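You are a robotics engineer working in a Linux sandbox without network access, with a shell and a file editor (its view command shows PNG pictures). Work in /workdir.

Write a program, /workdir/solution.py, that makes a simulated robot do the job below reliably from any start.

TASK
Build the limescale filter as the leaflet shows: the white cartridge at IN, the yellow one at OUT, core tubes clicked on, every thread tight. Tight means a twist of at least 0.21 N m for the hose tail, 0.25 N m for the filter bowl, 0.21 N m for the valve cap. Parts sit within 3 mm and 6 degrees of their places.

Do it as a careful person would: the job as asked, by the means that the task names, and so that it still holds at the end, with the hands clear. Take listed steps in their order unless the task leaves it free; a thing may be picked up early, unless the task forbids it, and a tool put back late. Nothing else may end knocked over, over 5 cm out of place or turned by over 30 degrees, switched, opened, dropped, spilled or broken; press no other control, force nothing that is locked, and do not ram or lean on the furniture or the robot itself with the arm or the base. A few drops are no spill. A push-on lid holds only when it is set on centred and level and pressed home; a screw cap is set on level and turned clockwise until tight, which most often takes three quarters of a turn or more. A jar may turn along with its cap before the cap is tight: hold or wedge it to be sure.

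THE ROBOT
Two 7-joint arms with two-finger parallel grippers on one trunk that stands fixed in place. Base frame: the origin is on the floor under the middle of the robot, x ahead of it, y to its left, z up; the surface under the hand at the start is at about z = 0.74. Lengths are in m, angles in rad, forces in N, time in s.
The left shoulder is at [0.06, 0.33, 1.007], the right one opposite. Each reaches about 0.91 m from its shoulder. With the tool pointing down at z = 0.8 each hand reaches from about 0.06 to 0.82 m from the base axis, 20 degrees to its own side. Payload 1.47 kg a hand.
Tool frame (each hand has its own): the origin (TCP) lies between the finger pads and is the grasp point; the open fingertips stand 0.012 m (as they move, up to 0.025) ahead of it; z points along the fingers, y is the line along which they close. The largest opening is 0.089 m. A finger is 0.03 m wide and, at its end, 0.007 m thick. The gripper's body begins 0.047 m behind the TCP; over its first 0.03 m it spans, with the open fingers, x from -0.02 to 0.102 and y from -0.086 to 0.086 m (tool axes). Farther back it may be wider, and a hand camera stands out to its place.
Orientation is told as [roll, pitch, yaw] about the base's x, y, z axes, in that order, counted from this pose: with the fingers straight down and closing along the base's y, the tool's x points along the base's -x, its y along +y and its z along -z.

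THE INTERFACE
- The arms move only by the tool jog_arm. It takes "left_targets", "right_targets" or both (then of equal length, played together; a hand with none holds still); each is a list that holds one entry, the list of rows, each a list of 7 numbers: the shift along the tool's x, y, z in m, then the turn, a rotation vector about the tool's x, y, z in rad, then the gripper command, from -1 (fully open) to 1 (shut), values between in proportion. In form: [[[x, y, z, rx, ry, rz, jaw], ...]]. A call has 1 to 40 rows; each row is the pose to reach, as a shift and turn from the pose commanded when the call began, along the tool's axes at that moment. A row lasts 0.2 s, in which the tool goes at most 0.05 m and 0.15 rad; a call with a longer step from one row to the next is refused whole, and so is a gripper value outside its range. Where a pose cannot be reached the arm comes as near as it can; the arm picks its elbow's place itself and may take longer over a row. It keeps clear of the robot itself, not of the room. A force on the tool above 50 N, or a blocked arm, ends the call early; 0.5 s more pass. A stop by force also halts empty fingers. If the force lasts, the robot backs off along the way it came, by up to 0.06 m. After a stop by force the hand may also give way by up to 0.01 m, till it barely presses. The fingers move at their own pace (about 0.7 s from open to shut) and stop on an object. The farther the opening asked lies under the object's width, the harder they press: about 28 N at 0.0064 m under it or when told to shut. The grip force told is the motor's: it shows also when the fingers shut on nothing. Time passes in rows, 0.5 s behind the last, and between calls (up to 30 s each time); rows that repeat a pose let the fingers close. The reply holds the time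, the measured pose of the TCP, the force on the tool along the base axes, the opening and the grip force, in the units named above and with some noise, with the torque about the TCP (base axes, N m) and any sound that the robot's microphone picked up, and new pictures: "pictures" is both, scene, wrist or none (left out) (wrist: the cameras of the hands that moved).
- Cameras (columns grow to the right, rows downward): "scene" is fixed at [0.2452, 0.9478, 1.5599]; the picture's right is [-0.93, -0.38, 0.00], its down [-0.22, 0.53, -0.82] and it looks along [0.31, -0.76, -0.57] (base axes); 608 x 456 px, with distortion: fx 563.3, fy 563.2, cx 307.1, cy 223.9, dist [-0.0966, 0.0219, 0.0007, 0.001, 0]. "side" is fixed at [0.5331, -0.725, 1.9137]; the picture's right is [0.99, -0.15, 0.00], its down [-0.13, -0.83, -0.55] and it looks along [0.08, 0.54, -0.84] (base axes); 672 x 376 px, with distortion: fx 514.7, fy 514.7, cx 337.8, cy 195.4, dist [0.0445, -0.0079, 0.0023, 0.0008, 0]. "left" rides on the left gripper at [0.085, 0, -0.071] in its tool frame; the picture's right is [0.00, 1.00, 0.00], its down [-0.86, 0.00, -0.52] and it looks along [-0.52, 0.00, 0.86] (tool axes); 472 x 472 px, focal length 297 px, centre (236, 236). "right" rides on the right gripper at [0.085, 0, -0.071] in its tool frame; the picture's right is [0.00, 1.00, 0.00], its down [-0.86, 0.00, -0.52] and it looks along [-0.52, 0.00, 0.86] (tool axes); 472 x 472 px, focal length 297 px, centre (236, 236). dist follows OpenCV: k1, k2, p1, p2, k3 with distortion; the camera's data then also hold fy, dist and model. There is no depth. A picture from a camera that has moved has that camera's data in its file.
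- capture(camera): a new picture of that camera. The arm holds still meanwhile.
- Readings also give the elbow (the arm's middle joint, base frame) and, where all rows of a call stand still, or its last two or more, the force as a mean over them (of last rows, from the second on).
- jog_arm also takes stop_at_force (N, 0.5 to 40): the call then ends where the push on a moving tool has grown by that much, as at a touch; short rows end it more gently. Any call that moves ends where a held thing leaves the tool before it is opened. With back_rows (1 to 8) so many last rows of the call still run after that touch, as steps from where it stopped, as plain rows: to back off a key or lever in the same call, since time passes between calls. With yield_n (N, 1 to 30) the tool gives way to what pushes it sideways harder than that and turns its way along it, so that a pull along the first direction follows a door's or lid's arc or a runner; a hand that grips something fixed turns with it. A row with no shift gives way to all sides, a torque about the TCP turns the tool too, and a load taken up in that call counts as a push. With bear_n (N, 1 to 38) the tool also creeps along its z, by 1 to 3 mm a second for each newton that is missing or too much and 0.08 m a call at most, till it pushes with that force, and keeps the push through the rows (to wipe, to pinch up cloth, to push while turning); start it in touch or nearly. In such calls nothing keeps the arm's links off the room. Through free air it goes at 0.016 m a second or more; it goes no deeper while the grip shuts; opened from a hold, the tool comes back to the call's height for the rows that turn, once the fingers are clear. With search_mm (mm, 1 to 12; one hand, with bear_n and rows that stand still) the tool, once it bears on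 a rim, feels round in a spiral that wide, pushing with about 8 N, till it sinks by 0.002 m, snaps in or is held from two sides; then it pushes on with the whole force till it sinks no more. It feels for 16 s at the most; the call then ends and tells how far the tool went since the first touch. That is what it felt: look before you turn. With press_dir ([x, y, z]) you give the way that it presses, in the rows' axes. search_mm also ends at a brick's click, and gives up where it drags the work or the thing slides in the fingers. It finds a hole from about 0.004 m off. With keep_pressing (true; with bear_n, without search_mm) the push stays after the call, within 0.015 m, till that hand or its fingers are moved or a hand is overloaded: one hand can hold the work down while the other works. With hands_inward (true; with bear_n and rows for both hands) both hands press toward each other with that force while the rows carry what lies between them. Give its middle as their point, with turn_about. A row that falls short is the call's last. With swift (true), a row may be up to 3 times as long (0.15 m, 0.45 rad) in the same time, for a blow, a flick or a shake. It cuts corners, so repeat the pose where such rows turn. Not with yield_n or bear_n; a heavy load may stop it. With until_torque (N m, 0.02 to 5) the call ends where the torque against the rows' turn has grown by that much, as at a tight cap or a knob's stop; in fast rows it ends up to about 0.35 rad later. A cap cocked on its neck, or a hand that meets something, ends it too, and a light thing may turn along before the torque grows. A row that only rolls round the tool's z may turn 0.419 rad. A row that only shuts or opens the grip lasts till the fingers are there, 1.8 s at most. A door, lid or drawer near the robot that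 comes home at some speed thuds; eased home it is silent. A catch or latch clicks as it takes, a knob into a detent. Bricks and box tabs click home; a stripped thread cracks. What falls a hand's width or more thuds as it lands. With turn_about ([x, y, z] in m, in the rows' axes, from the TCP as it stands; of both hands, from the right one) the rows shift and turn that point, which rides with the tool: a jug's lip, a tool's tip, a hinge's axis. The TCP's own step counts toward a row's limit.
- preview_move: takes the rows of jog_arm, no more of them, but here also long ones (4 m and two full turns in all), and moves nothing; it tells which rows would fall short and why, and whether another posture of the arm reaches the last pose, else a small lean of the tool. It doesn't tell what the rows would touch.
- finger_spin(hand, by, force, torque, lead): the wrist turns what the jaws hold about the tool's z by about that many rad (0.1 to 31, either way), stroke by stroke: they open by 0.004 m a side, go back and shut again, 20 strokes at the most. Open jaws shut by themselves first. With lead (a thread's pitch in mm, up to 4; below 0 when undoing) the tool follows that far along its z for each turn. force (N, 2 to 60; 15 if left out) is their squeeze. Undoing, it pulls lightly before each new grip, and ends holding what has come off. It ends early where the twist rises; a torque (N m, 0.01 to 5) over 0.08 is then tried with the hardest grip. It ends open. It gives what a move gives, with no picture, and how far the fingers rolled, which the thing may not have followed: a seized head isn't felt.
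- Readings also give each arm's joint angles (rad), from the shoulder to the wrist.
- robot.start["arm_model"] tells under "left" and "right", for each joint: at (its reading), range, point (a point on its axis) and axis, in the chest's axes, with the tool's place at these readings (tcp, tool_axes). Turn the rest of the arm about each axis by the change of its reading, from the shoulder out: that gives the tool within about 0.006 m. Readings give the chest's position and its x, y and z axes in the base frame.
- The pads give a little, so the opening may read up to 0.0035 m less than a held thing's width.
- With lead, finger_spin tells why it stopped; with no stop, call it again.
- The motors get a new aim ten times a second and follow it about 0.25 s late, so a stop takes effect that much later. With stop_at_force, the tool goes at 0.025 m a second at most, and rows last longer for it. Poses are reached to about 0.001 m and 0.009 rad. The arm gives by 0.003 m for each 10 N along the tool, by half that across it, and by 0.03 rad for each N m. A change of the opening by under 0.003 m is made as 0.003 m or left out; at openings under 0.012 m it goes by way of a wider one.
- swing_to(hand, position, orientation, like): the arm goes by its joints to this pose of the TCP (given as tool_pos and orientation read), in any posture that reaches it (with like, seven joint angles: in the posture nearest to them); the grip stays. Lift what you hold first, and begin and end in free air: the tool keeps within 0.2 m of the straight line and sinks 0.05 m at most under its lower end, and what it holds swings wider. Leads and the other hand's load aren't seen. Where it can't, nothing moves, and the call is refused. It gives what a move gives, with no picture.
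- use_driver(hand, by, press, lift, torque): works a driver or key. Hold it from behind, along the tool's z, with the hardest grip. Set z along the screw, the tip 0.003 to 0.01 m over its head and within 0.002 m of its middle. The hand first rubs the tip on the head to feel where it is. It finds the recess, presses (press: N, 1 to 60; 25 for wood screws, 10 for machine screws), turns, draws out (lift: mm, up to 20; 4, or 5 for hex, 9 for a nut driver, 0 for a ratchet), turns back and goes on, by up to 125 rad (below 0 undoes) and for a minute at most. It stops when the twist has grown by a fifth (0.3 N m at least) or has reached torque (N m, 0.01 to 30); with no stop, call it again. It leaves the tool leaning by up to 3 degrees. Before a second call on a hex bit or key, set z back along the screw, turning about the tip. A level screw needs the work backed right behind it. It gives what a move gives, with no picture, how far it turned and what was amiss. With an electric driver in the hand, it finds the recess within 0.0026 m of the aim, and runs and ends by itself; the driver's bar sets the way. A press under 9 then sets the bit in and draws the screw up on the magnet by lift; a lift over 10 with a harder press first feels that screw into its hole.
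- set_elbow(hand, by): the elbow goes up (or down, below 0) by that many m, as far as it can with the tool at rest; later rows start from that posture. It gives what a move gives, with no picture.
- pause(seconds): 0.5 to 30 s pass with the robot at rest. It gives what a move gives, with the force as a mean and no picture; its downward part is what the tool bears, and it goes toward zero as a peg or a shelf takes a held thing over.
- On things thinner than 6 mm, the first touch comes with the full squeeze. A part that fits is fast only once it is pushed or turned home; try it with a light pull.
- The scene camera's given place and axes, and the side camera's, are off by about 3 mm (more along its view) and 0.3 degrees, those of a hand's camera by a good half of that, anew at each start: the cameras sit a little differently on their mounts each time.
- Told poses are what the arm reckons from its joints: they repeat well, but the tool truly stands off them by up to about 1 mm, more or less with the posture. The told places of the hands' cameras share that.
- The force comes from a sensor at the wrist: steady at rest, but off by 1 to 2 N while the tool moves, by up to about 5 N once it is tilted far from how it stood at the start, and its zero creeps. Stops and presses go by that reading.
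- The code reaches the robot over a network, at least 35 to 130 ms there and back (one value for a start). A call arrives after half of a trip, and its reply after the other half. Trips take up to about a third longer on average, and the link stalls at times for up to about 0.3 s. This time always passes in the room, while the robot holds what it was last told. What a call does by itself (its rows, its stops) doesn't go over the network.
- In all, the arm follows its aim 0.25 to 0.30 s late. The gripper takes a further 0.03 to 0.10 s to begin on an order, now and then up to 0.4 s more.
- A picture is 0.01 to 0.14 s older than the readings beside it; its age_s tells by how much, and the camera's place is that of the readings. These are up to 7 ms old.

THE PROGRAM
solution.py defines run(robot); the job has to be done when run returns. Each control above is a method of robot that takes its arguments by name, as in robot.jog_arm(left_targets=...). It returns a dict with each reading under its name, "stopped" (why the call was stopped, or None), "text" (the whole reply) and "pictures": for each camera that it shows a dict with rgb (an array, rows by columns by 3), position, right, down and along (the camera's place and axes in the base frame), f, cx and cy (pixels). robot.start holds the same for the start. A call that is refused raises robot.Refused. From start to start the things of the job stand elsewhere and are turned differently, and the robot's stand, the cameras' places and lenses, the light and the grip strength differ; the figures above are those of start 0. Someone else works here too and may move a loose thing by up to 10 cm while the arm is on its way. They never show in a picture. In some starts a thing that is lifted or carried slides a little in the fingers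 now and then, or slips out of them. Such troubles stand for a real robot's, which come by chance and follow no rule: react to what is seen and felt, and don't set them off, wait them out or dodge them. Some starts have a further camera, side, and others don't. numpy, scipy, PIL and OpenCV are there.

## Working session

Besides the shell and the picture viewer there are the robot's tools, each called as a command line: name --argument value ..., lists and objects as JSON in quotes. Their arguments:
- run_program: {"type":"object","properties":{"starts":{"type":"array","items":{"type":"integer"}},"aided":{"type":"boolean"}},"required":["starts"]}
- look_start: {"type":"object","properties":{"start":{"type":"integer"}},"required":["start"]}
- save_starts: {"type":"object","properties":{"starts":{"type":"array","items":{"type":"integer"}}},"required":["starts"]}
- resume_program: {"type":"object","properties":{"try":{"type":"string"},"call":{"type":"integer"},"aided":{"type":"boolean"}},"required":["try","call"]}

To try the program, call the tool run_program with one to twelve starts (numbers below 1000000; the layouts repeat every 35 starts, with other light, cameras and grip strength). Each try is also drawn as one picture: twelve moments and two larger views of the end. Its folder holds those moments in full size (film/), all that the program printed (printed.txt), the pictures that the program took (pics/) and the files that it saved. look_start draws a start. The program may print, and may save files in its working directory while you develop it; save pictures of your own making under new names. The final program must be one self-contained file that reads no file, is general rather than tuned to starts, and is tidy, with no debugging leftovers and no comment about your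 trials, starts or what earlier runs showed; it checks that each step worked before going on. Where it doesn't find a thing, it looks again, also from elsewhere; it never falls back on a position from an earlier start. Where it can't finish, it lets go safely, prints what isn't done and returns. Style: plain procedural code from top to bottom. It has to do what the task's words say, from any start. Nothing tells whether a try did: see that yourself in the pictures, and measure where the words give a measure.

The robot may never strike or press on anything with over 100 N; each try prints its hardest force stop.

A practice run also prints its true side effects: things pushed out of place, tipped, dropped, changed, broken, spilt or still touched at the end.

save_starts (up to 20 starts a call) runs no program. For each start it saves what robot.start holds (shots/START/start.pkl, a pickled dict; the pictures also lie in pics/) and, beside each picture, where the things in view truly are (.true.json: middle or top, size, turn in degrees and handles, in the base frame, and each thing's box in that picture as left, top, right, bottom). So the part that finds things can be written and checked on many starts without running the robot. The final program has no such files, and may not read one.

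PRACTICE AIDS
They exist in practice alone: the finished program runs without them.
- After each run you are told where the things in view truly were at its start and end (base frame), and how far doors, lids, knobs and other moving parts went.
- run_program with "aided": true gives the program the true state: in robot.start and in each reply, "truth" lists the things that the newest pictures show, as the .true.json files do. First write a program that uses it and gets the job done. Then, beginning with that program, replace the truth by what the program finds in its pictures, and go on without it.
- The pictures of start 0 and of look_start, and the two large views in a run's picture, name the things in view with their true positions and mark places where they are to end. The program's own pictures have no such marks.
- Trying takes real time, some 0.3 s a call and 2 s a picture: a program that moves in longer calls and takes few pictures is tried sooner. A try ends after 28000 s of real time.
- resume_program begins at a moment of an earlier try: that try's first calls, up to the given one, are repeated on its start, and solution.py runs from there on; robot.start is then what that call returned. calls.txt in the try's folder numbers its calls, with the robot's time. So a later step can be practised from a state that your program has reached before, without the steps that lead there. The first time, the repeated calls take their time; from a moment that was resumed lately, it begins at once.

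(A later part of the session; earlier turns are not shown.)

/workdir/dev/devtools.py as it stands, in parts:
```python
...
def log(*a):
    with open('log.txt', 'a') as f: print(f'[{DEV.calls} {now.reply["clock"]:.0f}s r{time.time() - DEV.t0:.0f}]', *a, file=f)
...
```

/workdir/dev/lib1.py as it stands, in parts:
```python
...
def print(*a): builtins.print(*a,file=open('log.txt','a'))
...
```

run_program --starts '[420,422,423,424,425,426,427,429,430,431,436,437]'

```text
start 420: the program ran to its end; ended at 1027 s after 495 calls; force stops 0; side effects: none; picture: runs/036_start420/film.png
truly, at the start (base frame, m): filter head middle [0.701, -0.018, 0.772], turned -90.0 degrees; mesh strainer middle [0.552, 0.112, 0.758], turned 85.0 degrees; bowl gasket middle [0.69, 0.282, 0.757], turned -90.0 degrees; string cartridge middle [0.65, -0.245, 0.779], turned 117.0 degrees; centring ring middle [0.605, 0.282, 0.753], turned -90.0 degrees; mesh strainer middle [0.478, 0.018, 0.751], turned 45.0 degrees; bowl gasket middle [0.69, -0.318, 0.757], turned -90.0 degrees; crystal cartridge middle [0.68, 0.192, 0.779], turned -90.0 degrees; centring ring middle [0.537, -0.334, 0.753], turned -35.0 degrees; bypass valve middle [0.581, 0.103, 0.759], turned -35.0 degrees; hose tail middle [0.444, -0.035, 0.756], turned 83.0 degrees; core tube middle [0.605, 0.197, 0.784], turned -90.0 degrees; filter bowl middle [0.765, 0.217, 0.786], turned -90.0 degrees; hose tail middle [0.554, -0.146, 0.763], turned 91.0 degrees; core tube middle [0.605, -0.233, 0.784], turned -90.0 degrees; filter bowl middle [0.771, -0.293, 0.774], turned -97.0 degrees
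truly, at the end (base frame, m): filter head middle [0.701, -0.018, 0.772], turned -90.0 degrees; mesh strainer middle [0.408, -0.123, 0.751], turned -48.0 degrees; bowl gasket middle [0.69, 0.282, 0.757], turned -90.0 degrees; string cartridge middle [0.65, -0.245, 0.779], turned 117.0 degrees; centring ring middle [0.605, 0.282, 0.753], turned -90.0 degrees; mesh strainer middle [0.636, -0.099, 0.758], turned -172.0 degrees; bowl gasket middle [0.697, -0.021, 0.79], turned -69.0 degrees; crystal cartridge middle [0.68, 0.192, 0.779], turned -90.0 degrees; centring ring middle [0.537, -0.334, 0.753], turned -35.0 degrees; bypass valve middle [0.704, -0.016, 0.787], turned -55.0 degrees; hose tail middle [0.444, -0.035, 0.756], turned 83.0 degrees; core tube middle [0.457, 0.199, 0.777], turned -138.0 degrees; filter bowl middle [0.765, 0.217, 0.786], turned -90.0 degrees; hose tail middle [0.556, -0.146, 0.763], turned 3.0 degrees; core tube middle [0.605, -0.233, 0.784], turned -90.0 degrees; filter bowl middle [0.441, -0.235, 0.779], turned 86.0 degrees

start 422: the program ran to its end; ended at 697 s after 373 calls; force stops 0; side effects: none; picture: runs/036_start422/film.png
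truly, at the start (base frame, m): filter head middle [0.651, -0.018, 0.772], turned -90.0 degrees; mesh strainer middle [0.519, 0.079, 0.758], turned 77.0 degrees; bowl gasket middle [0.64, 0.282, 0.757], turned -90.0 degrees; string cartridge middle [0.633, -0.25, 0.779], turned 141.0 degrees; centring ring middle [0.558, 0.254, 0.753], turned 170.0 degrees; mesh strainer middle [0.407, 0.017, 0.751], turned 126.0 degrees; bowl gasket middle [0.64, -0.318, 0.757], turned -90.0 degrees; crystal cartridge middle [0.63, 0.192, 0.779], turned -90.0 degrees; centring ring middle [0.502, -0.306, 0.753], turned 153.0 degrees; bypass valve middle [0.427, -0.025, 0.752], turned -127.0 degrees; hose tail middle [0.54, 0.122, 0.771], turned -90.0 degrees; core tube middle [0.555, 0.197, 0.784], turned -90.0 degrees; filter bowl middle [0.715, 0.217, 0.786], turned -90.0 degrees; hose tail middle [0.491, -0.24, 0.763], turned -145.0 degrees; core tube middle [0.555, -0.233, 0.784], turned -90.0 degrees; filter bowl middle [0.778, -0.284, 0.771], turned 45.0 degrees
truly, at the end (base frame, m): filter head middle [0.651, -0.018, 0.772], turned -90.0 degrees; mesh strainer middle [0.62, -0.078, 0.792], turned 49.0 degrees; bowl gasket middle [0.64, 0.282, 0.757], turned -90.0 degrees; string cartridge middle [0.633, -0.25, 0.779], turned 141.0 degrees; centring ring middle [0.409, 0.117, 0.746], turned -26.0 degrees; mesh strainer middle [0.41, 0.202, 0.751], turned -152.0 degrees; bowl gasket middle [0.64, -0.318, 0.757], turned -90.0 degrees; crystal cartridge middle [0.63, 0.192, 0.779], turned -90.0 degrees; centring ring middle [0.502, -0.306, 0.753], turned 153.0 degrees; bypass valve middle [0.427, -0.025, 0.752], turned -127.0 degrees; hose tail middle [0.54, 0.122,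 0.771], turned -90.0 degrees; core tube middle [0.555, 0.197, 0.784], turned -90.0 degrees; filter bowl middle [0.715, 0.217, 0.786], turned -90.0 degrees; hose tail middle [0.494, -0.245, 0.763], turned -57.0 degrees; core tube middle [0.555, -0.233, 0.784], turned -90.0 degrees; filter bowl middle [0.406, -0.105, 0.779], turned 107.0 degrees

start 423: the program did not end by itself; ended at 283 s after 150 calls; force stops 0; side effects: none; picture: runs/036_start423/film.png
truly, at the start (base frame, m): filter head middle [0.651, -0.018, 0.772], turned -90.0 degrees; mesh strainer middle [0.531, -0.006, 0.758], turned 91.0 degrees; bowl gasket middle [0.64, 0.282, 0.757], turned -90.0 degrees; string cartridge middle [0.612, -0.242, 0.779], turned -178.0 degrees; centring ring middle [0.476, 0.278, 0.751], turned 118.0 degrees; mesh strainer middle [0.541, 0.093, 0.758], turned 4.0 degrees; bowl gasket middle [0.64, -0.318, 0.757], turned -90.0 degrees; crystal cartridge middle [0.634, 0.169, 0.779], turned -113.0 degrees; centring ring middle [0.434, -0.326, 0.746], turned -35.0 degrees; bypass valve middle [0.495, 0.042, 0.759], turned -23.0 degrees; hose tail middle [0.497, 0.081, 0.762], turned -12.0 degrees; core tube middle [0.555, 0.197, 0.784], turned -90.0 degrees; filter bowl middle [0.715, 0.217, 0.786], turned -90.0 degrees; hose tail middle [0.519, -0.132, 0.763], turned 25.0 degrees; core tube middle [0.555, -0.233, 0.784], turned -90.0 degrees; filter bowl middle [0.776, -0.243, 0.771], turned 49.0 degrees
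truly, at the end (base frame, m): filter head middle [0.651, -0.018, 0.772], turned -90.0 degrees; mesh strainer middle [0.736, 0.183, 0.755], turned -132.0 degrees; bowl gasket middle [0.64, 0.282, 0.757], turned -90.0 degrees; string cartridge middle [0.612, -0.242, 0.779], turned -178.0 degrees; centring ring middle [0.476, 0.278, 0.751], turned 118.0 degrees; mesh strainer middle [0.541, 0.093, 0.758], turned 4.0 degrees; bowl gasket middle [0.664, -0.266, 0.753], turned -149.0 degrees; crystal cartridge middle [0.634, 0.169, 0.779], turned -113.0 degrees; centring ring middle [0.434, -0.326, 0.746], turned -35.0 degrees; bypass valve middle [0.495, 0.042, 0.759], turned -23.0 degrees; hose tail middle [0.497, 0.08, 0.762], turned -27.0 degrees; core tube middle [0.555, 0.197, 0.784], turned -90.0 degrees; filter bowl middle [0.715, 0.217, 0.786], turned -90.0 degrees; hose tail middle [0.534, -0.102, 0.762], turned 99.0 degrees; core tube middle [0.555, -0.233, 0.784], turned -90.0 degrees; filter bowl middle [0.392, 0.035, 0.779], turned 90.0 degrees

start 424: the program ran to its end; ended at 1030 s after 552 calls; force stops 0; side effects: none; picture: runs/036_start424/film.png
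truly, at the start (base frame, m): filter head middle [0.701, 0.032, 0.772], turned -90.0 degrees; mesh strainer middle [0.496, 0.102, 0.751], turned -73.0 degrees; bowl gasket middle [0.69, 0.332, 0.757], turned -90.0 degrees; string cartridge middle [0.657, -0.183, 0.779], turned -124.0 degrees; centring ring middle [0.526, 0.3, 0.751], turned 143.0 degrees; mesh strainer middle [0.428, 0.053, 0.751], turned 41.0 degrees; bowl gasket middle [0.69, -0.268, 0.757], turned -90.0 degrees; crystal cartridge middle [0.703, 0.267, 0.779], turned 71.0 degrees; centring ring middle [0.546, -0.294, 0.753], turned 81.0 degrees; bypass valve middle [0.521, -0.056, 0.746], turned -87.0 degrees; hose tail middle [0.591, 0.108, 0.763], turned 14.0 degrees; core tube middle [0.605, 0.247, 0.784], turned -90.0 degrees; filter bowl middle [0.765, 0.267, 0.786], turned -90.0 degrees; hose tail middle [0.529, -0.102, 0.755], turned -100.0 degrees; core tube middle [0.605, -0.183, 0.784], turned -90.0 degrees; filter bowl middle [0.796, -0.217, 0.773], turned -99.0 degrees
truly, at the end (base frame, m): filter head middle [0.701, 0.032, 0.772], turned -90.0 degrees; mesh strainer middle [0.496, 0.102, 0.751], turned -73.0 degrees; bowl gasket middle [0.702, 0.144, 0.783], turned -105.0 degrees; string cartridge middle [0.657, -0.183, 0.779], turned -124.0 degrees; centring ring middle [0.525, 0.3, 0.751], turned 143.0 degrees; mesh strainer middle [0.428, 0.053, 0.751], turned 41.0 degrees; bowl gasket middle [0.69, -0.268, 0.757], turned -90.0 degrees; crystal cartridge middle [0.703, 0.267, 0.779], turned 71.0 degrees; centring ring middle [0.546, -0.294, 0.753], turned 81.0 degrees; bypass valve middle [0.521, -0.056, 0.746], turned -87.0 degrees; hose tail middle [0.42, -0.159, 0.764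], turned -89.0 degrees; core tube middle [0.605, 0.247, 0.784], turned -90.0 degrees; filter bowl middle [0.41, 0.261, 0.779], turned 15.0 degrees; hose tail middle [0.414, 0.127, 0.764], turned 33.0 degrees; core tube middle [0.605, -0.183, 0.784], turned -90.0 degrees; filter bowl middle [0.423, -0.06, 0.779], turned -129.0 degrees
Trouble: the part slipped out of the fingers.

start 425: the program ran to its end; ended at 693 s after 370 calls; force stops 0; side effects: none; picture: runs/036_start425/film.png
truly, at the start (base frame, m): filter head middle [0.663, 0.071, 0.772], turned -95.0 degrees; mesh strainer middle [0.492, 0.017, 0.758], turned 114.0 degrees; bowl gasket middle [0.64, 0.382, 0.757], turned -90.0 degrees; string cartridge middle [0.63, -0.128, 0.779], turned -90.0 degrees; centring ring middle [0.525, 0.361, 0.753], turned -55.0 degrees; mesh strainer middle [0.496, 0.055, 0.758], turned -113.0 degrees; bowl gasket middle [0.64, -0.218, 0.757], turned -90.0 degrees; crystal cartridge middle [0.636, 0.308, 0.779], turned 151.0 degrees; centring ring middle [0.558, -0.259, 0.753], turned 31.0 degrees; bypass valve middle [0.541, 0.035, 0.759], turned -15.0 degrees; hose tail middle [0.434, 0.217, 0.756], turned 36.0 degrees; core tube middle [0.555, 0.297, 0.784], turned -90.0 degrees; filter bowl middle [0.717, 0.278, 0.774], turned -170.0 degrees; hose tail middle [0.425, -0.07, 0.755], turned 53.0 degrees; core tube middle [0.555, -0.133, 0.784], turned -90.0 degrees; filter bowl middle [0.725, -0.174, 0.774], turned -104.0 degrees
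truly, at the end (base frame, m): filter head middle [0.663, 0.071, 0.772], turned -95.0 degrees; mesh strainer middle [0.602, 0.123, 0.758], turned 153.0 degrees; bowl gasket middle [0.64, 0.382, 0.757], turned -90.0 degrees; string cartridge middle [0.63, -0.128, 0.779], turned -90.0 degrees; centring ring middle [0.525, 0.361, 0.753], turned -55.0 degrees; mesh strainer middle [0.574, -0.093, 0.758], turned -160.0 degrees; bowl gasket middle [0.64, -0.218, 0.757], turned -90.0 degrees; crystal cartridge middle [0.636, 0.308, 0.779], turned 151.0 degrees; centring ring middle [0.558, -0.259, 0.753], turned 31.0 degrees; bypass valve middle [0.407, -0.158, 0.752], turned 41.0 degrees; hose tail middle [0.434, 0.217, 0.756], turned 36.0 degrees; core tube middle [0.555, 0.297, 0.784], turned -90.0 degrees; filter bowl middle [0.492, 0.526, 0.779], turned -25.0 degrees; hose tail middle [0.425, -0.07, 0.755], turned 53.0 degrees; core tube middle [0.555, -0.133, 0.784], turned -90.0 degrees; filter bowl middle [0.392, 0.038, 0.779], turned 112.0 degrees

start 426: the program crashed; ended at 920 s after 440 calls; force stops 0; side effects: scale knob is still touched; picture: runs/036_start426/film.png
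truly, at the start (base frame, m): filter head middle [0.651, 0.132, 0.772], turned -90.0 degrees; mesh strainer middle [0.416, 0.052, 0.751], turned -44.0 degrees; bowl gasket middle [0.64, 0.432, 0.757], turned -90.0 degrees; string cartridge middle [0.63, -0.078, 0.779], turned -90.0 degrees; centring ring middle [0.483, 0.406, 0.753], turned 0.0 degrees; mesh strainer middle [0.517, 0.023, 0.758], turned 92.0 degrees; bowl gasket middle [0.64, -0.168, 0.757], turned -90.0 degrees; crystal cartridge middle [0.645, 0.327, 0.779], turned -137.0 degrees; centring ring middle [0.506, -0.217, 0.753], turned 92.0 degrees; bypass valve middle [0.494, 0.121, 0.759], turned -109.0 degrees; hose tail middle [0.45, 0.123, 0.756], turned 79.0 degrees; core tube middle [0.555, 0.347, 0.784], turned -90.0 degrees; filter bowl middle [0.715, 0.367, 0.786], turned -90.0 degrees; hose tail middle [0.514, -0.094, 0.763], turned -57.0 degrees; core tube middle [0.555, -0.083, 0.784], turned -90.0 degrees; filter bowl middle [0.719, -0.118, 0.774], turned -169.0 degrees
truly, at the end (base frame, m): filter head middle [0.651, 0.132, 0.772], turned -90.0 degrees; mesh strainer middle [0.416, 0.052, 0.751], turned -44.0 degrees; bowl gasket middle [0.64, 0.432, 0.757], turned -90.0 degrees; string cartridge middle [0.63, -0.078, 0.779], turned -90.0 degrees; centring ring middle [0.483, 0.406, 0.752], turned 0.0 degrees; mesh strainer middle [0.56, 0.11, 0.758], turned 145.0 degrees; bowl gasket middle [0.64, -0.168, 0.757], turned -90.0 degrees; crystal cartridge middle [0.645, 0.327, 0.779], turned -137.0 degrees; centring ring middle [0.506, -0.217, 0.753], turned 92.0 degrees; bypass valve middle [0.494, 0.121, 0.759], turned -109.0 degrees; hose tail middle [0.424, 0.509, 0.764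], turned 143.0 degrees; core tube middle [0.555, 0.347, 0.784], turned -90.0 degrees; filter bowl middle [0.715, 0.367, 0.786], turned -90.0 degrees; hose tail middle [0.421, -0.156, 0.755], turned 20.0 degrees; core tube middle [0.555, -0.083, 0.784], turned -90.0 degrees; filter bowl middle [0.407, -0.038, 0.779], turned 113.0 degrees
Traceback (most recent call last):
  File "solution.py", line 2328, in run
    try: _run(robot)
         ~~~~^^^^^^^
  File "solution.py", line 2173, in run
    persist(stand_bowls_up)
    ~~~~~~~^^^^^^^^^^^^^^^^
  File "solution.py", line 2128, in persist
    return action(*arguments)
  File "solution.py", line 2307, in stand_bowls_up
    if opt('drops'): drop_test()
                     ~~~~~~~~~^^
  File "solution.py", line 2267, in drop_test
    far = np.array([np.linalg.norm((p - goal[0])[:2]) for p, _ in path]); limit = rng.uniform(0.005, 0.10) if rng.random() < opt('near', 0.7) else rng.uniform(0.05, far[0])
                                                                                                                                                   ~~~~~~~~~~~^^^^^^^^^^^^^^
  File "numpy/random/_generator.pyx", line 1098, in numpy.random._generator.Generator.uniform
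  File "numpy/random/_common.pyx", line 635, in numpy.random._common.cont
  File "numpy/random/_common.pyx", line 433, in numpy.random._common.check_constraint
ValueError: high - low < 0

start 427: the program ran to its end; ended at 501 s after 270 calls; force stops 0; side effects: none; picture: runs/036_start427/film.png
truly, at the start (base frame, m): filter head middle [0.651, 0.032, 0.772], turned -90.0 degrees; mesh strainer middle [0.547, 0.175, 0.758], turned -113.0 degrees; bowl gasket middle [0.64, 0.332, 0.757], turned -90.0 degrees; string cartridge middle [0.63, -0.178, 0.779], turned -90.0 degrees; centring ring middle [0.55, 0.303, 0.753], turned 77.0 degrees; mesh strainer middle [0.504, -0.005, 0.758], turned -118.0 degrees; bowl gasket middle [0.64, -0.268, 0.757], turned -90.0 degrees; crystal cartridge middle [0.63, 0.242, 0.779], turned -90.0 degrees; centring ring middle [0.551, -0.341, 0.75], turned 124.0 degrees; bypass valve middle [0.547, 0.142, 0.759], turned -148.0 degrees; hose tail middle [0.502, 0.145, 0.763], turned 7.0 degrees; core tube middle [0.555, 0.247, 0.784], turned -90.0 degrees; filter bowl middle [0.715, 0.267, 0.786], turned -90.0 degrees; hose tail middle [0.506, -0.202, 0.763], turned -127.0 degrees; core tube middle [0.555, -0.183, 0.784], turned -90.0 degrees; filter bowl middle [0.719, -0.326, 0.772], turned -8.0 degrees
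truly, at the end (base frame, m): filter head middle [0.651, 0.032, 0.772], turned -90.0 degrees; mesh strainer middle [0.547, 0.175, 0.758], turned -113.0 degrees; bowl gasket middle [0.648, 0.236, 0.774], turned -170.0 degrees; string cartridge middle [0.75, 0.079, 0.765], turned -162.0 degrees; centring ring middle [0.658, 0.083, 0.803], turned -2.0 degrees; mesh strainer middle [0.504, -0.005, 0.758], turned -118.0 degrees; bowl gasket middle [0.64, -0.268, 0.757], turned -90.0 degrees; crystal cartridge middle [0.627, 0.251, 0.779], turned -94.0 degrees; centring ring middle [0.551, -0.341, 0.75], turned 124.0 degrees; bypass valve middle [0.547, 0.142, 0.759], turned -148.0 degrees; hose tail middle [0.502, 0.145, 0.763], turned 7.0 degrees; core tube middle [0.555, 0.247, 0.784], turned -90.0 degrees; filter bowl middle [0.715, 0.267, 0.786], turned -90.0 degrees; hose tail middle [0.506, -0.202, 0.763], turned -127.0 degrees; core tube middle [0.555, -0.183, 0.784], turned -90.0 degrees; filter bowl middle [0.408, -0.06, 0.779], turned 124.0 degrees

start 429: the program ran to its end; ended at 862 s after 411 calls; force stops 0; side effects: none; picture: runs/036_start429/film.png
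truly, at the start (base frame, m): filter head middle [0.651, 0.032, 0.772], turned -90.0 degrees; mesh strainer middle [0.528, 0.133, 0.758], turned 127.0 degrees; bowl gasket middle [0.64, 0.332, 0.757], turned -90.0 degrees; string cartridge middle [0.63, -0.178, 0.779], turned -90.0 degrees; centring ring middle [0.506, 0.334, 0.753], turned 167.0 degrees; mesh strainer middle [0.415, 0.036, 0.751], turned 80.0 degrees; bowl gasket middle [0.64, -0.268, 0.757], turned -90.0 degrees; crystal cartridge middle [0.649, 0.242, 0.779], turned -3.0 degrees; centring ring middle [0.55, -0.382, 0.746], turned -36.0 degrees; bypass valve middle [0.434, 0.158, 0.752], turned -1.0 degrees; hose tail middle [0.475, -0.014, 0.756], turned 17.0 degrees; core tube middle [0.555, 0.247, 0.784], turned -90.0 degrees; filter bowl middle [0.726, 0.255, 0.774], turned -77.0 degrees; hose tail middle [0.507, -0.169, 0.763], turned 42.0 degrees; core tube middle [0.555, -0.183, 0.784], turned -90.0 degrees; filter bowl middle [0.688, -0.196, 0.774], turned -94.0 degrees
truly, at the end (base frame, m): filter head middle [0.651, 0.032, 0.772], turned -90.0 degrees; mesh strainer middle [0.528, 0.133, 0.758], turned 127.0 degrees; bowl gasket middle [0.734, -0.009, 0.749], turned -56.0 degrees; string cartridge middle [0.63, -0.178, 0.779], turned -90.0 degrees; centring ring middle [0.506, 0.334, 0.753], turned 167.0 degrees; mesh strainer middle [0.415, 0.036, 0.751], turned 80.0 degrees; bowl gasket middle [0.64, -0.268, 0.757], turned -90.0 degrees; crystal cartridge middle [0.649, 0.242, 0.779], turned -3.0 degrees; centring ring middle [0.656, -0.011, 0.803], turned -5.0 degrees; bypass valve middle [0.434, 0.158, 0.752], turned -1.0 degrees; hose tail middle [0.51, 0.054, 0.771],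 turned 164.0 degrees; core tube middle [0.651, -0.018, 0.846], turned -111.0 degrees; filter bowl middle [0.408, 0.244, 0.779], turned 88.0 degrees; hose tail middle [0.396, -0.263, 0.764], turned -129.0 degrees; core tube middle [0.749, 0.003, 0.758], turned -7.0 degrees; filter bowl middle [0.408, -0.109, 0.779], turned -68.0 degrees

start 430: the program ran to its end; ended at 999 s after 540 calls; force stops 0; side effects: none; picture: runs/036_start430/film.png
truly, at the start (base frame, m): filter head middle [0.651, 0.082, 0.772], turned -90.0 degrees; mesh strainer middle [0.492, -0.011, 0.758], turned 138.0 degrees; bowl gasket middle [0.64, 0.382, 0.757], turned -90.0 degrees; string cartridge middle [0.727, -0.145, 0.779], turned 1.0 degrees; centring ring middle [0.476, 0.38, 0.751], turned 81.0 degrees; mesh strainer middle [0.466, 0.143, 0.748], turned -90.0 degrees; bowl gasket middle [0.64, -0.218, 0.757], turned -90.0 degrees; crystal cartridge middle [0.636, 0.307, 0.779], turned 42.0 degrees; centring ring middle [0.471, -0.26, 0.75], turned -46.0 degrees; bypass valve middle [0.415, 0.097, 0.752], turned 86.0 degrees; hose tail middle [0.536, 0.101, 0.763], turned 175.0 degrees; core tube middle [0.555, 0.297, 0.784], turned -90.0 degrees; filter bowl middle [0.715, 0.317, 0.786], turned -90.0 degrees; hose tail middle [0.441, -0.06, 0.755], turned 171.0 degrees; core tube middle [0.555, -0.133, 0.784], turned -90.0 degrees; filter bowl middle [0.774, -0.229, 0.772], turned 18.0 degrees
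truly, at the end (base frame, m): filter head middle [0.651, 0.082, 0.772], turned -90.0 degrees; mesh strainer middle [0.492, -0.011, 0.758], turned 138.0 degrees; bowl gasket middle [0.64, 0.382, 0.757], turned -90.0 degrees; string cartridge middle [0.727, -0.145, 0.779], turned 1.0 degrees; centring ring middle [0.476, 0.38, 0.751], turned 81.0 degrees; mesh strainer middle [0.453, 0.137, 0.748], turned -95.0 degrees; bowl gasket middle [0.64, -0.218, 0.757], turned -90.0 degrees; crystal cartridge middle [0.506, -0.266, 0.779], turned 109.0 degrees; centring ring middle [0.384, -0.298, 0.746], turned -24.0 degrees; bypass valve middle [0.415, 0.097, 0.752], turned 86.0 degrees; hose tail middle [0.409, 0.229, 0.764], turned 101.0 degrees; core tube middle [0.554, 0.329, 0.754], turned 29.0 degrees; filter bowl middle [0.715, 0.317, 0.786], turned -90.0 degrees; hose tail middle [0.474, -0.363, 0.764], turned -103.0 degrees; core tube middle [0.37, -0.135, 0.747], turned -116.0 degrees; filter bowl middle [0.408, 0.019, 0.779], turned 78.0 degrees

start 431: the program ran to its end; ended at 940 s after 484 calls; force stops 1, the hardest at 50 N; side effects: none; picture: runs/036_start431/film.png
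truly, at the start (base frame, m): filter head middle [0.651, 0.082, 0.772], turned -90.0 degrees; mesh strainer middle [0.498, 0.04, 0.758], turned 152.0 degrees; bowl gasket middle [0.64, 0.382, 0.757], turned -90.0 degrees; string cartridge middle [0.62, -0.149, 0.779], turned 128.0 degrees; centring ring middle [0.411, 0.365, 0.746], turned 28.0 degrees; mesh strainer middle [0.51, -0.029, 0.758], turned 17.0 degrees; bowl gasket middle [0.64, -0.218, 0.757], turned -90.0 degrees; crystal cartridge middle [0.647, 0.318, 0.779], turned 0.0 degrees; centring ring middle [0.435, -0.208, 0.746], turned -172.0 degrees; bypass valve middle [0.495, 0.171, 0.759], turned -110.0 degrees; hose tail middle [0.542, 0.047, 0.763], turned 173.0 degrees; core tube middle [0.555, 0.297, 0.784], turned -90.0 degrees; filter bowl middle [0.711, 0.273, 0.774], turned 93.0 degrees; hose tail middle [0.509, -0.102, 0.763], turned -14.0 degrees; core tube middle [0.555, -0.133, 0.784], turned -90.0 degrees; filter bowl middle [0.727, -0.263, 0.774], turned -165.0 degrees
truly, at the end (base frame, m): filter head middle [0.651, 0.082, 0.772], turned -90.0 degrees; mesh strainer middle [0.498, 0.04, 0.758], turned 152.0 degrees; bowl gasket middle [0.669, 0.038, 0.801], turned 108.0 degrees; string cartridge middle [0.62, -0.149, 0.779], turned 128.0 degrees; centring ring middle [0.411, 0.365, 0.746], turned 28.0 degrees; mesh strainer middle [0.407, -0.092, 0.751], turned -74.0 degrees; bowl gasket middle [0.657, 0.026, 0.795], turned -112.0 degrees; crystal cartridge middle [0.647, 0.318, 0.779], turned 0.0 degrees; centring ring middle [0.435, -0.208, 0.746], turned -172.0 degrees; bypass valve middle [0.495, 0.171, 0.759], turned -110.0 degrees; hose tail middle [0.391, 0.458, 0.764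], turned -14.0 degrees; core tube middle [0.555, 0.297, 0.784], turned -90.0 degrees; filter bowl middle [0.456, 0.548, 0.779], turned 128.0 degrees; hose tail middle [0.555, 0.221, 0.771], turned -130.0 degrees; core tube middle [0.555, -0.133, 0.784], turned -90.0 degrees; filter bowl middle [0.391, 0.012, 0.779], turned 110.0 degrees

start 436: the program ran to its end; ended at 637 s after 340 calls; force stops 0; side effects: none; picture: runs/036_start436/film.png
truly, at the start (base frame, m): filter head middle [0.651, -0.018, 0.772], turned -90.0 degrees; mesh strainer middle [0.425, 0.04, 0.751], turned -65.0 degrees; bowl gasket middle [0.64, 0.282, 0.757], turned -90.0 degrees; string cartridge middle [0.702, -0.249, 0.779], turned 66.0 degrees; centring ring middle [0.502, 0.26, 0.753], turned 53.0 degrees; mesh strainer middle [0.466, 0.014, 0.748], turned 91.0 degrees; bowl gasket middle [0.64, -0.318, 0.757], turned -90.0 degrees; crystal cartridge middle [0.63, 0.192, 0.779], turned -90.0 degrees; centring ring middle [0.424, -0.31, 0.746], turned -23.0 degrees; bypass valve middle [0.442, -0.101, 0.752], turned -175.0 degrees; hose tail middle [0.429, 0.121, 0.756], turned 1.0 degrees; core tube middle [0.555, 0.197, 0.784], turned -90.0 degrees; filter bowl middle [0.715, 0.217, 0.786], turned -90.0 degrees; hose tail middle [0.497, -0.2, 0.762], turned -89.0 degrees; core tube middle [0.555, -0.233, 0.784], turned -90.0 degrees; filter bowl middle [0.763, -0.332, 0.772], turned 79.0 degrees
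truly, at the end (base frame, m): filter head middle [0.651, -0.018, 0.772], turned -90.0 degrees; mesh strainer middle [0.425, 0.04, 0.751], turned -65.0 degrees; bowl gasket middle [0.64, 0.282, 0.757], turned -90.0 degrees; string cartridge middle [0.702, -0.249, 0.779], turned 66.0 degrees; centring ring middle [0.557, -0.073, 0.753], turned -170.0 degrees; mesh strainer middle [0.466, 0.014, 0.748], turned 91.0 degrees; bowl gasket middle [0.64, -0.318, 0.757], turned -90.0 degrees; crystal cartridge middle [0.63, 0.192, 0.779], turned -90.0 degrees; centring ring middle [0.407, 0.213, 0.746], turned -123.0 degrees; bypass valve middle [0.611, -0.031, 0.793], turned 173.0 degrees; hose tail middle [0.429, 0.121, 0.756], turned 1.0 degrees; core tube middle [0.555, 0.197, 0.784], turned -90.0 degrees; filter bowl middle [0.715, 0.217, 0.786], turned -90.0 degrees; hose tail middle [0.497, -0.2, 0.762], turned -89.0 degrees; core tube middle [0.555, -0.233, 0.784], turned -90.0 degrees; filter bowl middle [0.44, -0.445, 0.779], turned 80.0 degrees

start 437: the program ran to its end; ended at 987 s after 561 calls; force stops 0; side effects: none; picture: runs/036_start437/film.png
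truly, at the start (base frame, m): filter head middle [0.651, 0.082, 0.772], turned -90.0 degrees; mesh strainer middle [0.408, 0.075, 0.751], turned -160.0 degrees; bowl gasket middle [0.64, 0.382, 0.757], turned -90.0 degrees; string cartridge middle [0.702, -0.219, 0.779], turned -4.0 degrees; centring ring middle [0.5, 0.357, 0.753], turned 72.0 degrees; mesh strainer middle [0.544, 0.101, 0.758], turned -150.0 degrees; bowl gasket middle [0.64, -0.218, 0.757], turned -90.0 degrees; crystal cartridge middle [0.63, 0.292, 0.779], turned -90.0 degrees; centring ring middle [0.529, -0.233, 0.753], turned -33.0 degrees; bypass valve middle [0.451, 0.086, 0.752], turned -17.0 degrees; hose tail middle [0.485, 0.162, 0.763], turned 179.0 degrees; core tube middle [0.555, 0.297, 0.784], turned -90.0 degrees; filter bowl middle [0.723, 0.308, 0.774], turned 113.0 degrees; hose tail middle [0.459, -0.055, 0.754], turned -160.0 degrees; core tube middle [0.555, -0.133, 0.784], turned -90.0 degrees; filter bowl middle [0.78, -0.226, 0.771], turned -34.0 degrees
truly, at the end (base frame, m): filter head middle [0.67, 0.079, 0.772], turned -91.0 degrees; mesh strainer middle [0.391, 0.161, 0.751], turned -45.0 degrees; bowl gasket middle [0.64, 0.382, 0.757], turned -90.0 degrees; string cartridge middle [0.702, -0.219, 0.779], turned -4.0 degrees; centring ring middle [0.5, 0.357, 0.753], turned 72.0 degrees; mesh strainer middle [0.411, -0.148, 0.751], turned -65.0 degrees; bowl gasket middle [0.64, -0.218, 0.757], turned -90.0 degrees; crystal cartridge middle [0.63, 0.292, 0.779], turned -90.0 degrees; centring ring middle [0.529, -0.233, 0.753], turned -33.0 degrees; bypass valve middle [0.335, -0.201, 0.746], turned 136.0 degrees; hose tail middle [0.485, 0.157, 0.763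], turned -97.0 degrees; core tube middle [0.555, 0.297, 0.784], turned -90.0 degrees; filter bowl middle [0.408, 0.259, 0.779], turned -86.0 degrees; hose tail middle [0.459, -0.055, 0.754], turned -160.0 degrees; core tube middle [0.555, -0.133, 0.784], turned -90.0 degrees; filter bowl middle [0.44, -0.348, 0.779], turned 76.0 degrees
```

```bash
cd /workdir; tail -5 runs/036_start423/log.txt | cut -c1-200; tail -3 runs/036_start423/calls.txt; cat runs/036_start423/printed.txt | tail; for d in runs/036_*; do echo "== ${d##*start}"; grep -h 'DROP\|RESULT\|TROUBLE\|STOOD\|STOPPED\|SLID True' $d/log.txt | sed -E 's/^\[([0-9]+) [^]]*\]/\1/; s/ from \[[^]]*\] socket//; s/true None got//; s/err None//; s/RESULT [a-z ]*/ ->/' | tr '\n' ' ' | sed -E 's/([0-9]+ DROP)/\n\1/g' | cut -c1-330; echo; done
```

```text
[112 203s r366]    closed 0.0155 [-0.1  0.4 -0.4]
[115 209s r375] DROP strainer from [654.1  98.7 858.8] socket IN port off 56
[125 221s r399] found  missing ['strainer']
[137 236s r432] found  missing ['strainer']
[149 257s r497] found str(200.1,-502.3,748.0 t93 y41 m0.58) missing []
148 257.2 s capture
149 257.5 s capture
150 283.1 s jog_arm
== 420

73 DROP strainer OUT port off 272 83  ->['str(536.7,-20.7,758.2 m1.02)']  83 STOOD strainer 0 str(536.7,-20.7,758.2 m1.02) 
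96 DROP gasket OUT neck off 54 106  ->['gas(692.5,-23.8,795.9 t28 y45 m1.12)']  120 TROUBLE the gasket cannot be reached 130 TROUBLE the gasket cannot be reached 139 TROUBLE the gasket cannot be reached 148 TROUBLE the gasket cannot be reached 157 STOOD gasket 4 gas(692.5,-23.7,796.0 t28 y44 m1.12) 
167 DROP valve valve port off 59 206  ->[]  
216 DROP strainer OUT port off 73 291  ->[]  
302 DROP strainer IN port off 111 336  ->['str(610.0,180.8,755.0 t79 y10 m1.09)']  378 STOOD strainer 3 str(410.2,263.9,751.5) 
389 DROP strainer OUT port off 236 465  ->['str(632.8,-53.3,755.0 t94 y122 m1.11)']  495 STOOD strainer 2 str(409.4,-122.8,751.5) 495 STOPPED by dev limit 

== 422

84 DROP strainer OUT port off 150 94  ->['str(538.9,-63.4,758.4 m1.06)', 'str(517.8,80.9,759.3 t36 y-49 m0.91)']  94 STOOD strainer 0 str(538.9,-63.4,758.4 m1.06) 
105 DROP ring IN neck off 15 114  ->['rin(660.8,33.6,802.9 m1.20)']  114 STOOD ring 0 rin(660.8,33.6,802.9 m1.20) 
124 DROP cap valve port off 104 134  ->['cap(564.1,-36.5,759.6 t180 y-178 m1.11)']  163 STOOD cap 2 cap(409.3,198.0,752.5) 
174 DROP strainer OUT port off 143 184  ->['str(621.8,-80.5,792.1 m0.93)']  184 STOOD strainer 0 str(621.8,-80.5,792.1 m0.93) 
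194 DROP ring OUT neck off 75 203  ->['rin(659.5,-36.5,795.9 t31 y78 m1.16)']  217 STOOD ring 1 rin(408.4,100.2,745.9) 
229 DROP cap valve port off 99 240  ->['cap(608.0,1.9,794.3 m1.25)']  240 STOOD cap 0 cap(608.0,1.9,794.3 m1.25) 
250 DROP strainer IN port off 71 260  ->['str(571.2,58.9,755.1 t89 y33 m1.06)']  274 STOOD strainer 1 str(411.4,204.2,751.5) 
284 DROP ring IN neck off 72 294  ->['rin(590.5,42.9,766.5 t51 y177 m1.19)']  307 STOOD ring 1 rin(408.9,117.7,745.9) 
316 DROP cap valve port off 50 327  ->['cap(648.0,-28.3,796.2 t89 y-21 m0.99)']  347 TROUBLE the cap is not where it was 373 STOOD cap 3 cap(409.2,-304.2,752.6) 373 STOPPED by dev limit 

== 423

68 DROP gasket OUT neck off 272 78  ->['gas(662.2,-267.2,756.9 m1.06)']  78 STOOD gasket 0 gas(662.2,-267.2,756.9 m1.06) 88 TROUBLE the part slipped out of the fingers 
115 DROP strainer IN port off 56 

== 424
45 TROUBLE the part slipped out of the fingers 
97 DROP tail IN port off 80 107  ->['tai(708.7,125.5,795.2 t111 y22 m1.04)']  136 STOOD tail 2 tai(442.7,165.2,764.5) 
148 DROP gasket IN neck off 132 170  ->['gas(703.8,145.3,782.2 m1.15)']  170 STOOD gasket 0 gas(703.8,145.3,782.2 m1.15) 
185 DROP cap valve port off 54 195  ->['cap(662.2,12.0,803.1 t93 y68 m1.16)']  205 TROUBLE the cap does not keep its place 241 STOOD cap 2 cap(441.2,-27.4,752.5) 
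250 DROP bowl IN neck off 145 259  ->['bow(751.4,246.4,774.4 t91 y36 m1.22)']  286 STOOD bowl 2 bow(411.4,262.7,779.6) 
297 DROP tail OUT port off 334 308  ->['tai(435.1,154.0,754.7 t111 y151 m1.17)']  324 STOOD tail 1 tai(413.9,125.7,764.5) 329 TROUBLE the cap is not where it was 
398 DROP bowl OUT neck off 268 427  ->['bow(282.1,-97.9,767.7 t92 y-112 m1.21)']  434 TROUBLE the part slipped out of the fingers 459 STOOD bowl 2 bow(425.5,-59.1,779.5) 
471 DROP tail OUT port off 66 481  ->['tai(710.0,-61.0,807.4 t97 y73 m1.13)']  494 TROUBLE the part slipped out of the fingers 512 TROUBLE the tail was met too early 552 STOOD tail 4 tai(421.1,-159.0,764.5) 552 STOPPED by dev limit 

== 425

74 DROP strainer IN port off 63 84  ->['str(602.6,122.7,758.6 m0.98)']  84 STOOD strainer 0 str(602.6,122.7,758.6 m0.98) 
95 DROP valve valve port off 62 106  ->['val(587.8,110.9,753.0 t90 y119 m1.18)']  137 STOOD valve 2 val(404.9,-268.7,752.0) 142 TROUBLE the strainer is not where it was 
164 DROP valve valve port off 46 174  ->['val(581.7,-3.3,759.0 m1.21)']  174 STOOD valve 0 val(581.7,-3.3,759.0 m1.21) 
184 DROP strainer OUT port off 67 195  ->['str(553.4,-34.4,755.0 t89 y-118 m1.12)']  210 STOOD strainer 1 str(405.5,-158.6,751.5) 
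219 DROP valve valve port off 49 229  ->['val(582.7,-3.0,759.0 m1.14)']  229 STOOD valve 0 val(582.7,-3.0,759.0 m1.14) 
239 DROP strainer OUT port off 63 250  ->['str(570.7,-83.3,758.5 m1.00)']  250 STOOD strainer 0 str(570.7,-83.3,758.5 m1.00) 
261 DROP valve valve port off 58 271  ->['val(587.1,1.3,759.0 m1.18)']  271 STOOD valve 0 val(587.1,1.3,759.0 m1.18) 
282 DROP strainer OUT port off 62 335  ->[]  
345 DROP valve valve port off 51 355  ->['val(585.8,35.3,753.0 t90 y-9 m1.17)']  370 STOOD valve 1 val(407.5,-157.3,752.0) 370 STOPPED by dev limit 

== 426

70 DROP tail OUT port off 54 81  ->['tai(571.1,111.5,761.6 t111 y13 m1.04)']  108 STOOD tail 2 tai(424.2,510.2,764.5) 111 TROUBLE the cap is not where it was 
132 DROP strainer OUT port off 62 142  ->['str(541.3,21.3,754.8 t92 y2 m1.07)']  156 STOOD strainer 1 str(404.0,-139.9,751.5) 
170 DROP tail IN port off 62 180  ->['tai(502.8,83.7,759.5 t112 y168 m0.99)']  188 TROUBLE the part slipped out of the fingers 228 STOOD tail 3 tai(408.8,-266.5,764.5) 
238 DROP cap valve port off 63 248  ->['cap(588.8,142.7,759.5 m1.06)']  248 STOOD cap 0 cap(588.8,142.7,759.5 m1.06) 
258 DROP strainer IN port off 62 268  ->['str(562.3,106.0,758.3 m1.00)']  268 STOOD strainer 0 str(562.3,106.0,758.3 m1.00) 
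278 DROP tail IN port off 60 288  ->['tai(572.0,86.1,776.9 t19 y-141 m0.81)']  299 TROUBLE the left hand did not get where it was sent 314 TROUBLE the tail was met too early 358 TROUBLE the tail does not keep its place 430 STOOD tail 4 tai(406.0,-142.0,764.5) 

== 427

66 DROP gasket OUT neck off 302 100  ->[]  109 TROUBLE the yellow cartridge was not between the fingers 
129 DROP ring OUT neck off 50 140  ->['rin(663.1,-25.3,804.0 m1.15)']  140 STOOD ring 0 rin(663.1,-25.3,804.0 m1.15) 
150 DROP white cartridge IN neck off 57 159  ->['whi(748.9,79.8,766.9 t90 y108 m0.89)']  173 TROUBLE the white cartridge cannot be reached 185 TROUBLE the white cartridge cannot be reached 194 TROUBLE the white cartridge cannot be reached 203 TROUBLE the white cartridge cannot be reached 212 STOOD white cartridge 4 whi(749.2,79.
242 DROP ring IN neck off 16 251  ->['rin(657.3,83.9,803.6 m1.18)']  251 STOOD ring 0 rin(657.3,83.9,803.6 m1.18) 260 TROUBLE the yellow cartridge was not between the fingers 270 STOPPED by dev limit 

== 429

77 DROP gasket OUT neck off 71 88  ->['gas(733.1,-9.7,748.4 m1.09)']  88 STOOD gasket 0 gas(733.1,-9.7,748.4 m1.09) 
98 DROP tube IN neck off 95 142  ->[]  
154 DROP tail IN port off 300 190  ->['tai(542.2,-104.5,761.6 t109 y44 m1.15)']  204 STOOD tail 1 tai(399.3,-263.3,764.5) 
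218 DROP ring OUT neck off 56 227  ->['rin(654.6,-11.7,802.3 m1.15)']  227 STOOD ring 0 rin(654.6,-11.7,802.3 m1.15) 
237 DROP tube OUT neck off 67 293  ->[]  
303 DROP tail IN port off 207 347  ->['tai(510.6,52.5,771.3 m1.12)']  347 STOOD tail 0 tai(510.6,52.5,771.3 m1.12) 354 TROUBLE the ring was met too early 411 STOPPED by dev limit 

== 430

71 DROP tube OUT neck off 188 80  ->['tub(655.0,-151.6,754.0 t90 y-173 m1.35)']  90 TROUBLE the part slipped out of the fingers 122 STOOD tube 2 tub(408.9,-152.9,777.5) 
133 DROP tail IN port off 19 178  ->['tai(639.0,199.4,802.4 t137 y-158 m0.78)']  206 STOOD tail 2 tai(407.8,229.3,764.5) 
215 DROP bowl IN neck off 425 225  ->['bow(429.4,-188.6,767.3 t91 y-179 m1.12)']  240 STOOD bowl 1 bow(406.1,20.4,779.5) 
251 DROP yellow cartridge OUT neck off 237 313  ->['yel(392.6,181.6,757.4 t90 y87 m1.15)']  327 STOOD yellow cartridge 1 yel(456.9,-365.0,772.1) 
339 DROP tube IN neck off 179 348  ->['tub(576.0,258.6,784.3 m1.23)']  348 STOOD tube 0 tub(576.0,258.6,784.3 m1.23) 
357 DROP tail IN port off 93 378  ->['tai(595.9,269.5,761.6 t112 y-44 m1.06)']  406 STOOD tail 2 tai(422.9,500.4,764.5) 
415 DROP bowl OUT neck off 58 451  ->['bow(742.4,10.5,773.5 t91 y37 m1.09)']  483 STOOD bowl 2 bow(406.5,19.0,779.5) 
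493 DROP yellow cartridge OUT neck off 382 502  ->['yel(506.7,-265.0,778.8 m1.09)']  502 STOOD yellow cartridge 0 yel(506.7,-265.0,778.8 m1.09) 
513 DROP tail OUT port off 238 526  ->['tai(538.5,146.5,762.5 t106 y170 m0.83)']  540 STOOD tail 1 tai(474.2,-359.8,764.5) 540 STOPPED by dev limit 

== 431

87 DROP gasket IN neck off 168 97  ->['gas(649.6,251.5,749.1 m1.05)']  97 STOOD gasket 0 gas(649.6,251.5,749.1 m1.05) 
108 DROP tail IN port off 169 118  ->['tai(586.9,97.4,761.7 t105 y55 m0.97)', 'tai(529.0,81.0,761.7 t110 y-142 m0.97)']  176 STOOD tail 4 tai(399.4,-114.4,764.5) 
190 DROP gasket IN neck off 114 200  ->['gas(662.9,260.0,749.0 m1.09)']  200 STOOD gasket 0 gas(662.9,260.0,749.0 m1.09) 203 TROUBLE the tail is not where it was 
237 DROP gasket OUT neck off 75 248  ->['gas(643.5,4.2,793.2 t23 y-114 m1.15)']  260 TROUBLE the left hand did not get where it was sent 272 TROUBLE the gasket was met too early 310 TROUBLE the gasket was not between the fingers 344 STOOD gasket 3 gas(643.6,5.7,793.4 t23 y-114 m1.16) 
354 DROP tail OUT port off 94 365  ->['tai(624.7,-35.0,805.7 m0.99)']  365 STOOD tail 0 tai(624.7,-35.0,805.7 m0.99) 
377 DROP gasket OUT neck off 24 411  ->[]  
422 DROP tail OUT port off 12 434  ->['tai(728.8,36.0,760.8 t110 y-162 m0.98)']  464 STOOD tail 2 tai(390.0,458.6,764.5) 
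474 DROP tail IN port off 172 484  ->['tai(554.6,221.8,771.5 m1.15)']  484 STOOD tail 0 tai(554.6,221.8,771.5 m1.15) 484 STOPPED by dev limit 

== 436

92 DROP cap valve port off 46 102  ->['cap(568.3,34.3,760.9 t90 y50 m1.13)']  119 STOOD cap 1 cap(404.6,201.7,752.5) 
129 DROP valve valve port off 194 141  ->['val(511.9,-54.7,753.0 t90 y65 m1.18)']  155 STOOD valve 1 val(408.4,-205.7,752.0) 
167 DROP ring IN neck off 6 177  ->['rin(657.0,32.1,802.8 t3 y133 m1.20)']  177 STOOD ring 0 rin(657.0,32.1,802.8 t3 y133 m1.20) 187 TROUBLE the cap was not between the fingers 
207 DROP valve valve port off 96 218  ->['val(597.6,-37.1,759.0 m0.90)']  218 STOOD valve 0 val(597.6,-37.1,759.0 m0.90) 
228 DROP ring OUT neck off 36 237  ->['rin(556.0,-72.6,753.0 m1.09)']  237 STOOD ring 0 rin(556.0,-72.6,753.0 m1.09) 
248 DROP cap valve port off 12 288  ->[]  
299 DROP valve valve port off 53 309  ->['val(598.1,-34.5,759.0 m0.94)']  309 STOOD valve 0 val(598.1,-34.5,759.0 m0.94) 
318 DROP ring OUT neck off 81 327  ->['rin(653.9,-0.1,796.8 t35 y-92 m1.05)']  340 STOOD ring 1 rin(406.1,212.8,745.9) 340 STOPPED by dev limit 

== 437

87 DROP valve valve port off 55 97  ->['val(574.5,84.9,752.8 t90 y-1 m1.13)']  107 SLID True [3.5 0.7 0. ] 136 STOOD valve 2 val(409.0,-156.1,752.0) 
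145 DROP strainer IN port off 55 155  ->['str(539.4,165.8,755.1 t94 y9 m1.10)']  168 STOOD strainer 1 str(391.4,161.7,751.5) 
179 DROP cap valve port off 48 189  ->['cap(651.9,93.5,796.6 t92 y57 m1.09)']  196 TROUBLE the cap was met too early 215 TROUBLE the left hand did not get where it was sent 249 STOOD cap 4 cap(407.4,-238.0,752.5) 
260 DROP valve valve port off 67 270  ->['val(585.0,34.5,759.0 m1.20)']  270 STOOD valve 0 val(585.0,34.5,759.0 m1.20) 
280 DROP strainer OUT port off 57 291  ->['str(563.9,87.0,755.1 t94 y-94 m1.08)']  301 SLID True [6.6 0.4 0. ] 315 STOOD strainer 1 str(405.7,-144.1,751.5) 
324 DROP cap valve port off 53 397  ->['cap(592.6,32.9,761.0 t90 y-179 m1.08)']  407 SLID True [16.2 -0.5  0. ] 455 STOOD cap 3 cap(407.9,-222.6,752.5) 
464 DROP strainer OUT port off 48 499  ->['str(638.4,-54.1,793.3 t20 y76 m1.00)']  514 STOOD strainer 1 str(411.9,-150.4,751.5) 
526 DROP cap valve port off 60 536  ->['cap(580.6,35.0,761.1 t90 y178 m1.09)']  546 SLID True [19.3 -1.6  0. ] 561 STOOD cap 1 cap(408.5,-236.7,752.5) 561 STOPPED by dev limit 
```

```bash
cd /workdir; ls runs/036_start423; cat > dev/t84.py <<'EOF'
import glob,re,numpy as np
rows=[]
for d in sorted(glob.glob('/workdir/runs/0[23]*')):
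    try: L=open(d+'/log.txt').read().split('\n')
    except: continue
    calls={int(l.split()[0]):float(l.split()[1]) for l in open(d+'/calls.txt') if l[0].isdigit()}
    for i,l in enumerate(L):
        if 'TROUBLE the part slipped' in l:
            g=[x for x in L[:i] if '] grip' in x]; c=[x for x in L[:i] if '   closed' in x]
            if not g or not c: continue
            n=int(l.split()[0][1:]); nc=int(c[-1].split()[0][1:]); j=L.index(c[-1])
            between=[x.split(']',1)[1].split()[0] for x in L[j+1:i] if 'NOTE' not in x]
            f=[x for x in L[i:] if '] found' in x][:1]
            print(d[-12:],g[-1].split('grip ')[1].split(')')[0][:24],'calls',n-nc,'t %.1f'%(calls[n]-calls[nc]),between,f[0].split('found')[1][:40] if f else '')
EOF
python3 dev/t84.py | cut -c1-170
```

```text
calls.txt
film
film.png
lk
log.txt
ov
pics
printed.txt
solution.py
st
/021_start59 gas(689.1,381.6,756.9 m0 calls 4 t 2.0 ['held', 'MISS']  gas(654.3,378.3,749.1 m0.82) missing []
/023_start59 tai(562.8,217.2,763.2 t9 calls 3 t 6.8 ['put']  tai(483.5,210.5,755.7 t93 y-131 m0.91) 
/023_start59 gas(690.5,-217.9,756.8 m calls 4 t 5.7 ['held', 'put']  gas(472.8,-192.4,742.0 m1.12) missing [
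/023_start73 gas(641.4,282.1,756.6 m0 calls 4 t 2.7 ['held']  gas(643.4,266.9,756.9 m1.07) missing []
/024_start94 bow(791.2,-163.6,773.3 t calls 1 t 1.2 []   missing ['bowl']
029_start220 tai(537.2,108.3,762.7 t9 calls 3 t 7.1 ['put']  tai(500.0,69.2,761.2 t111 y81 m1.04) mi
029_start222 gas(690.5,-266.3,756.9 m calls 76 t 186.3 ['held', 'slide', 'head', 'hooked', 'head', 'seated', 'gasket', 'rubbed', 'head', 'seated', 'gasket', 'head', 'seat
030_start224 tub(554.6,-131.9,784.1 m calls 3 t 2.6 []  tub(560.4,-127.2,784.3 m1.10) missing [
031_start246 tai(397.4,118.5,755.5 t8 calls 1 t 1.3 []  tai(443.2,109.9,764.6 m1.20) missing []
031_start267 str(518.7,149.0,748.0 t9 calls 3 t 7.2 ['put']  tai(569.9,259.9,762.6 t91 y-96 m1.03) s
031_start267 bow(766.0,366.1,786.1 m0 calls 3 t 4.3 ['put']  bow(486.9,265.1,779.5 m1.04) missing []
032_start280 yel(680.7,193.2,779.2 m0 calls 3 t 3.1 ['put']  yel(665.4,193.1,779.3 m1.17) missing []
032_start286 tai(426.0,536.3,764.5 calls 5 t 4.9 ['elbow', 'elbow']  tai(494.3,460.0,763.2 t111 y-23 m1.16) 
032_start286 yel(646.3,327.2,779.2 m1 calls 1 t 1.3 []  yel(635.1,331.1,779.3 m1.21) missing []
032_start295 gas(443.0,-43.6,741.9 calls 4 t 3.5 ['held']  gas(570.9,-1.5,749.1 m1.19) missing []
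032_start298 bow(407.9,-238.2,779.4 calls 1 t 1.5 []  bow(411.0,-239.5,779.4 m0.93) missing [
032_start299 tai(509.1,-75.6,763.3 t9 calls 1 t 1.4 []  tai(506.3,-107.5,761.7 t111 y161 m1.19)
032_start299 tub(556.2,-82.8,784.3 m1 calls 3 t 3.1 []  tub(559.1,22.7,754.1 t90 y-90 m1.26) mi
032_start305 whi(678.0,-27.6,778.9 m1 calls 3 t 4.4 ['put']  whi(558.7,6.2,779.3 m1.25) missing []
033_start320 val(543.0,36.1,759.0 m1. calls 3 t 9.0 ['put']  val(425.4,-154.4,752.1 m0.88) missing [
033_start320 str(648.5,175.7,794.6 t3 calls 3 t 7.4 ['put']  str(543.9,324.7,755.0 t87 y121 m0.98) mTraceback (most recent call last):
  File "/workdir/dev/t84.py", line 6, in <module>
    calls={int(l.split()[0]):float(l.split()[1]) for l in open(d+'/calls.txt') if l[0].isdigit()}
                                                          ~~~~^^^^^^^^^^^^^^^^
FileNotFoundError: [Errno 2] No such file or directory: '/workdir/runs/034_start356/calls.txt'
```

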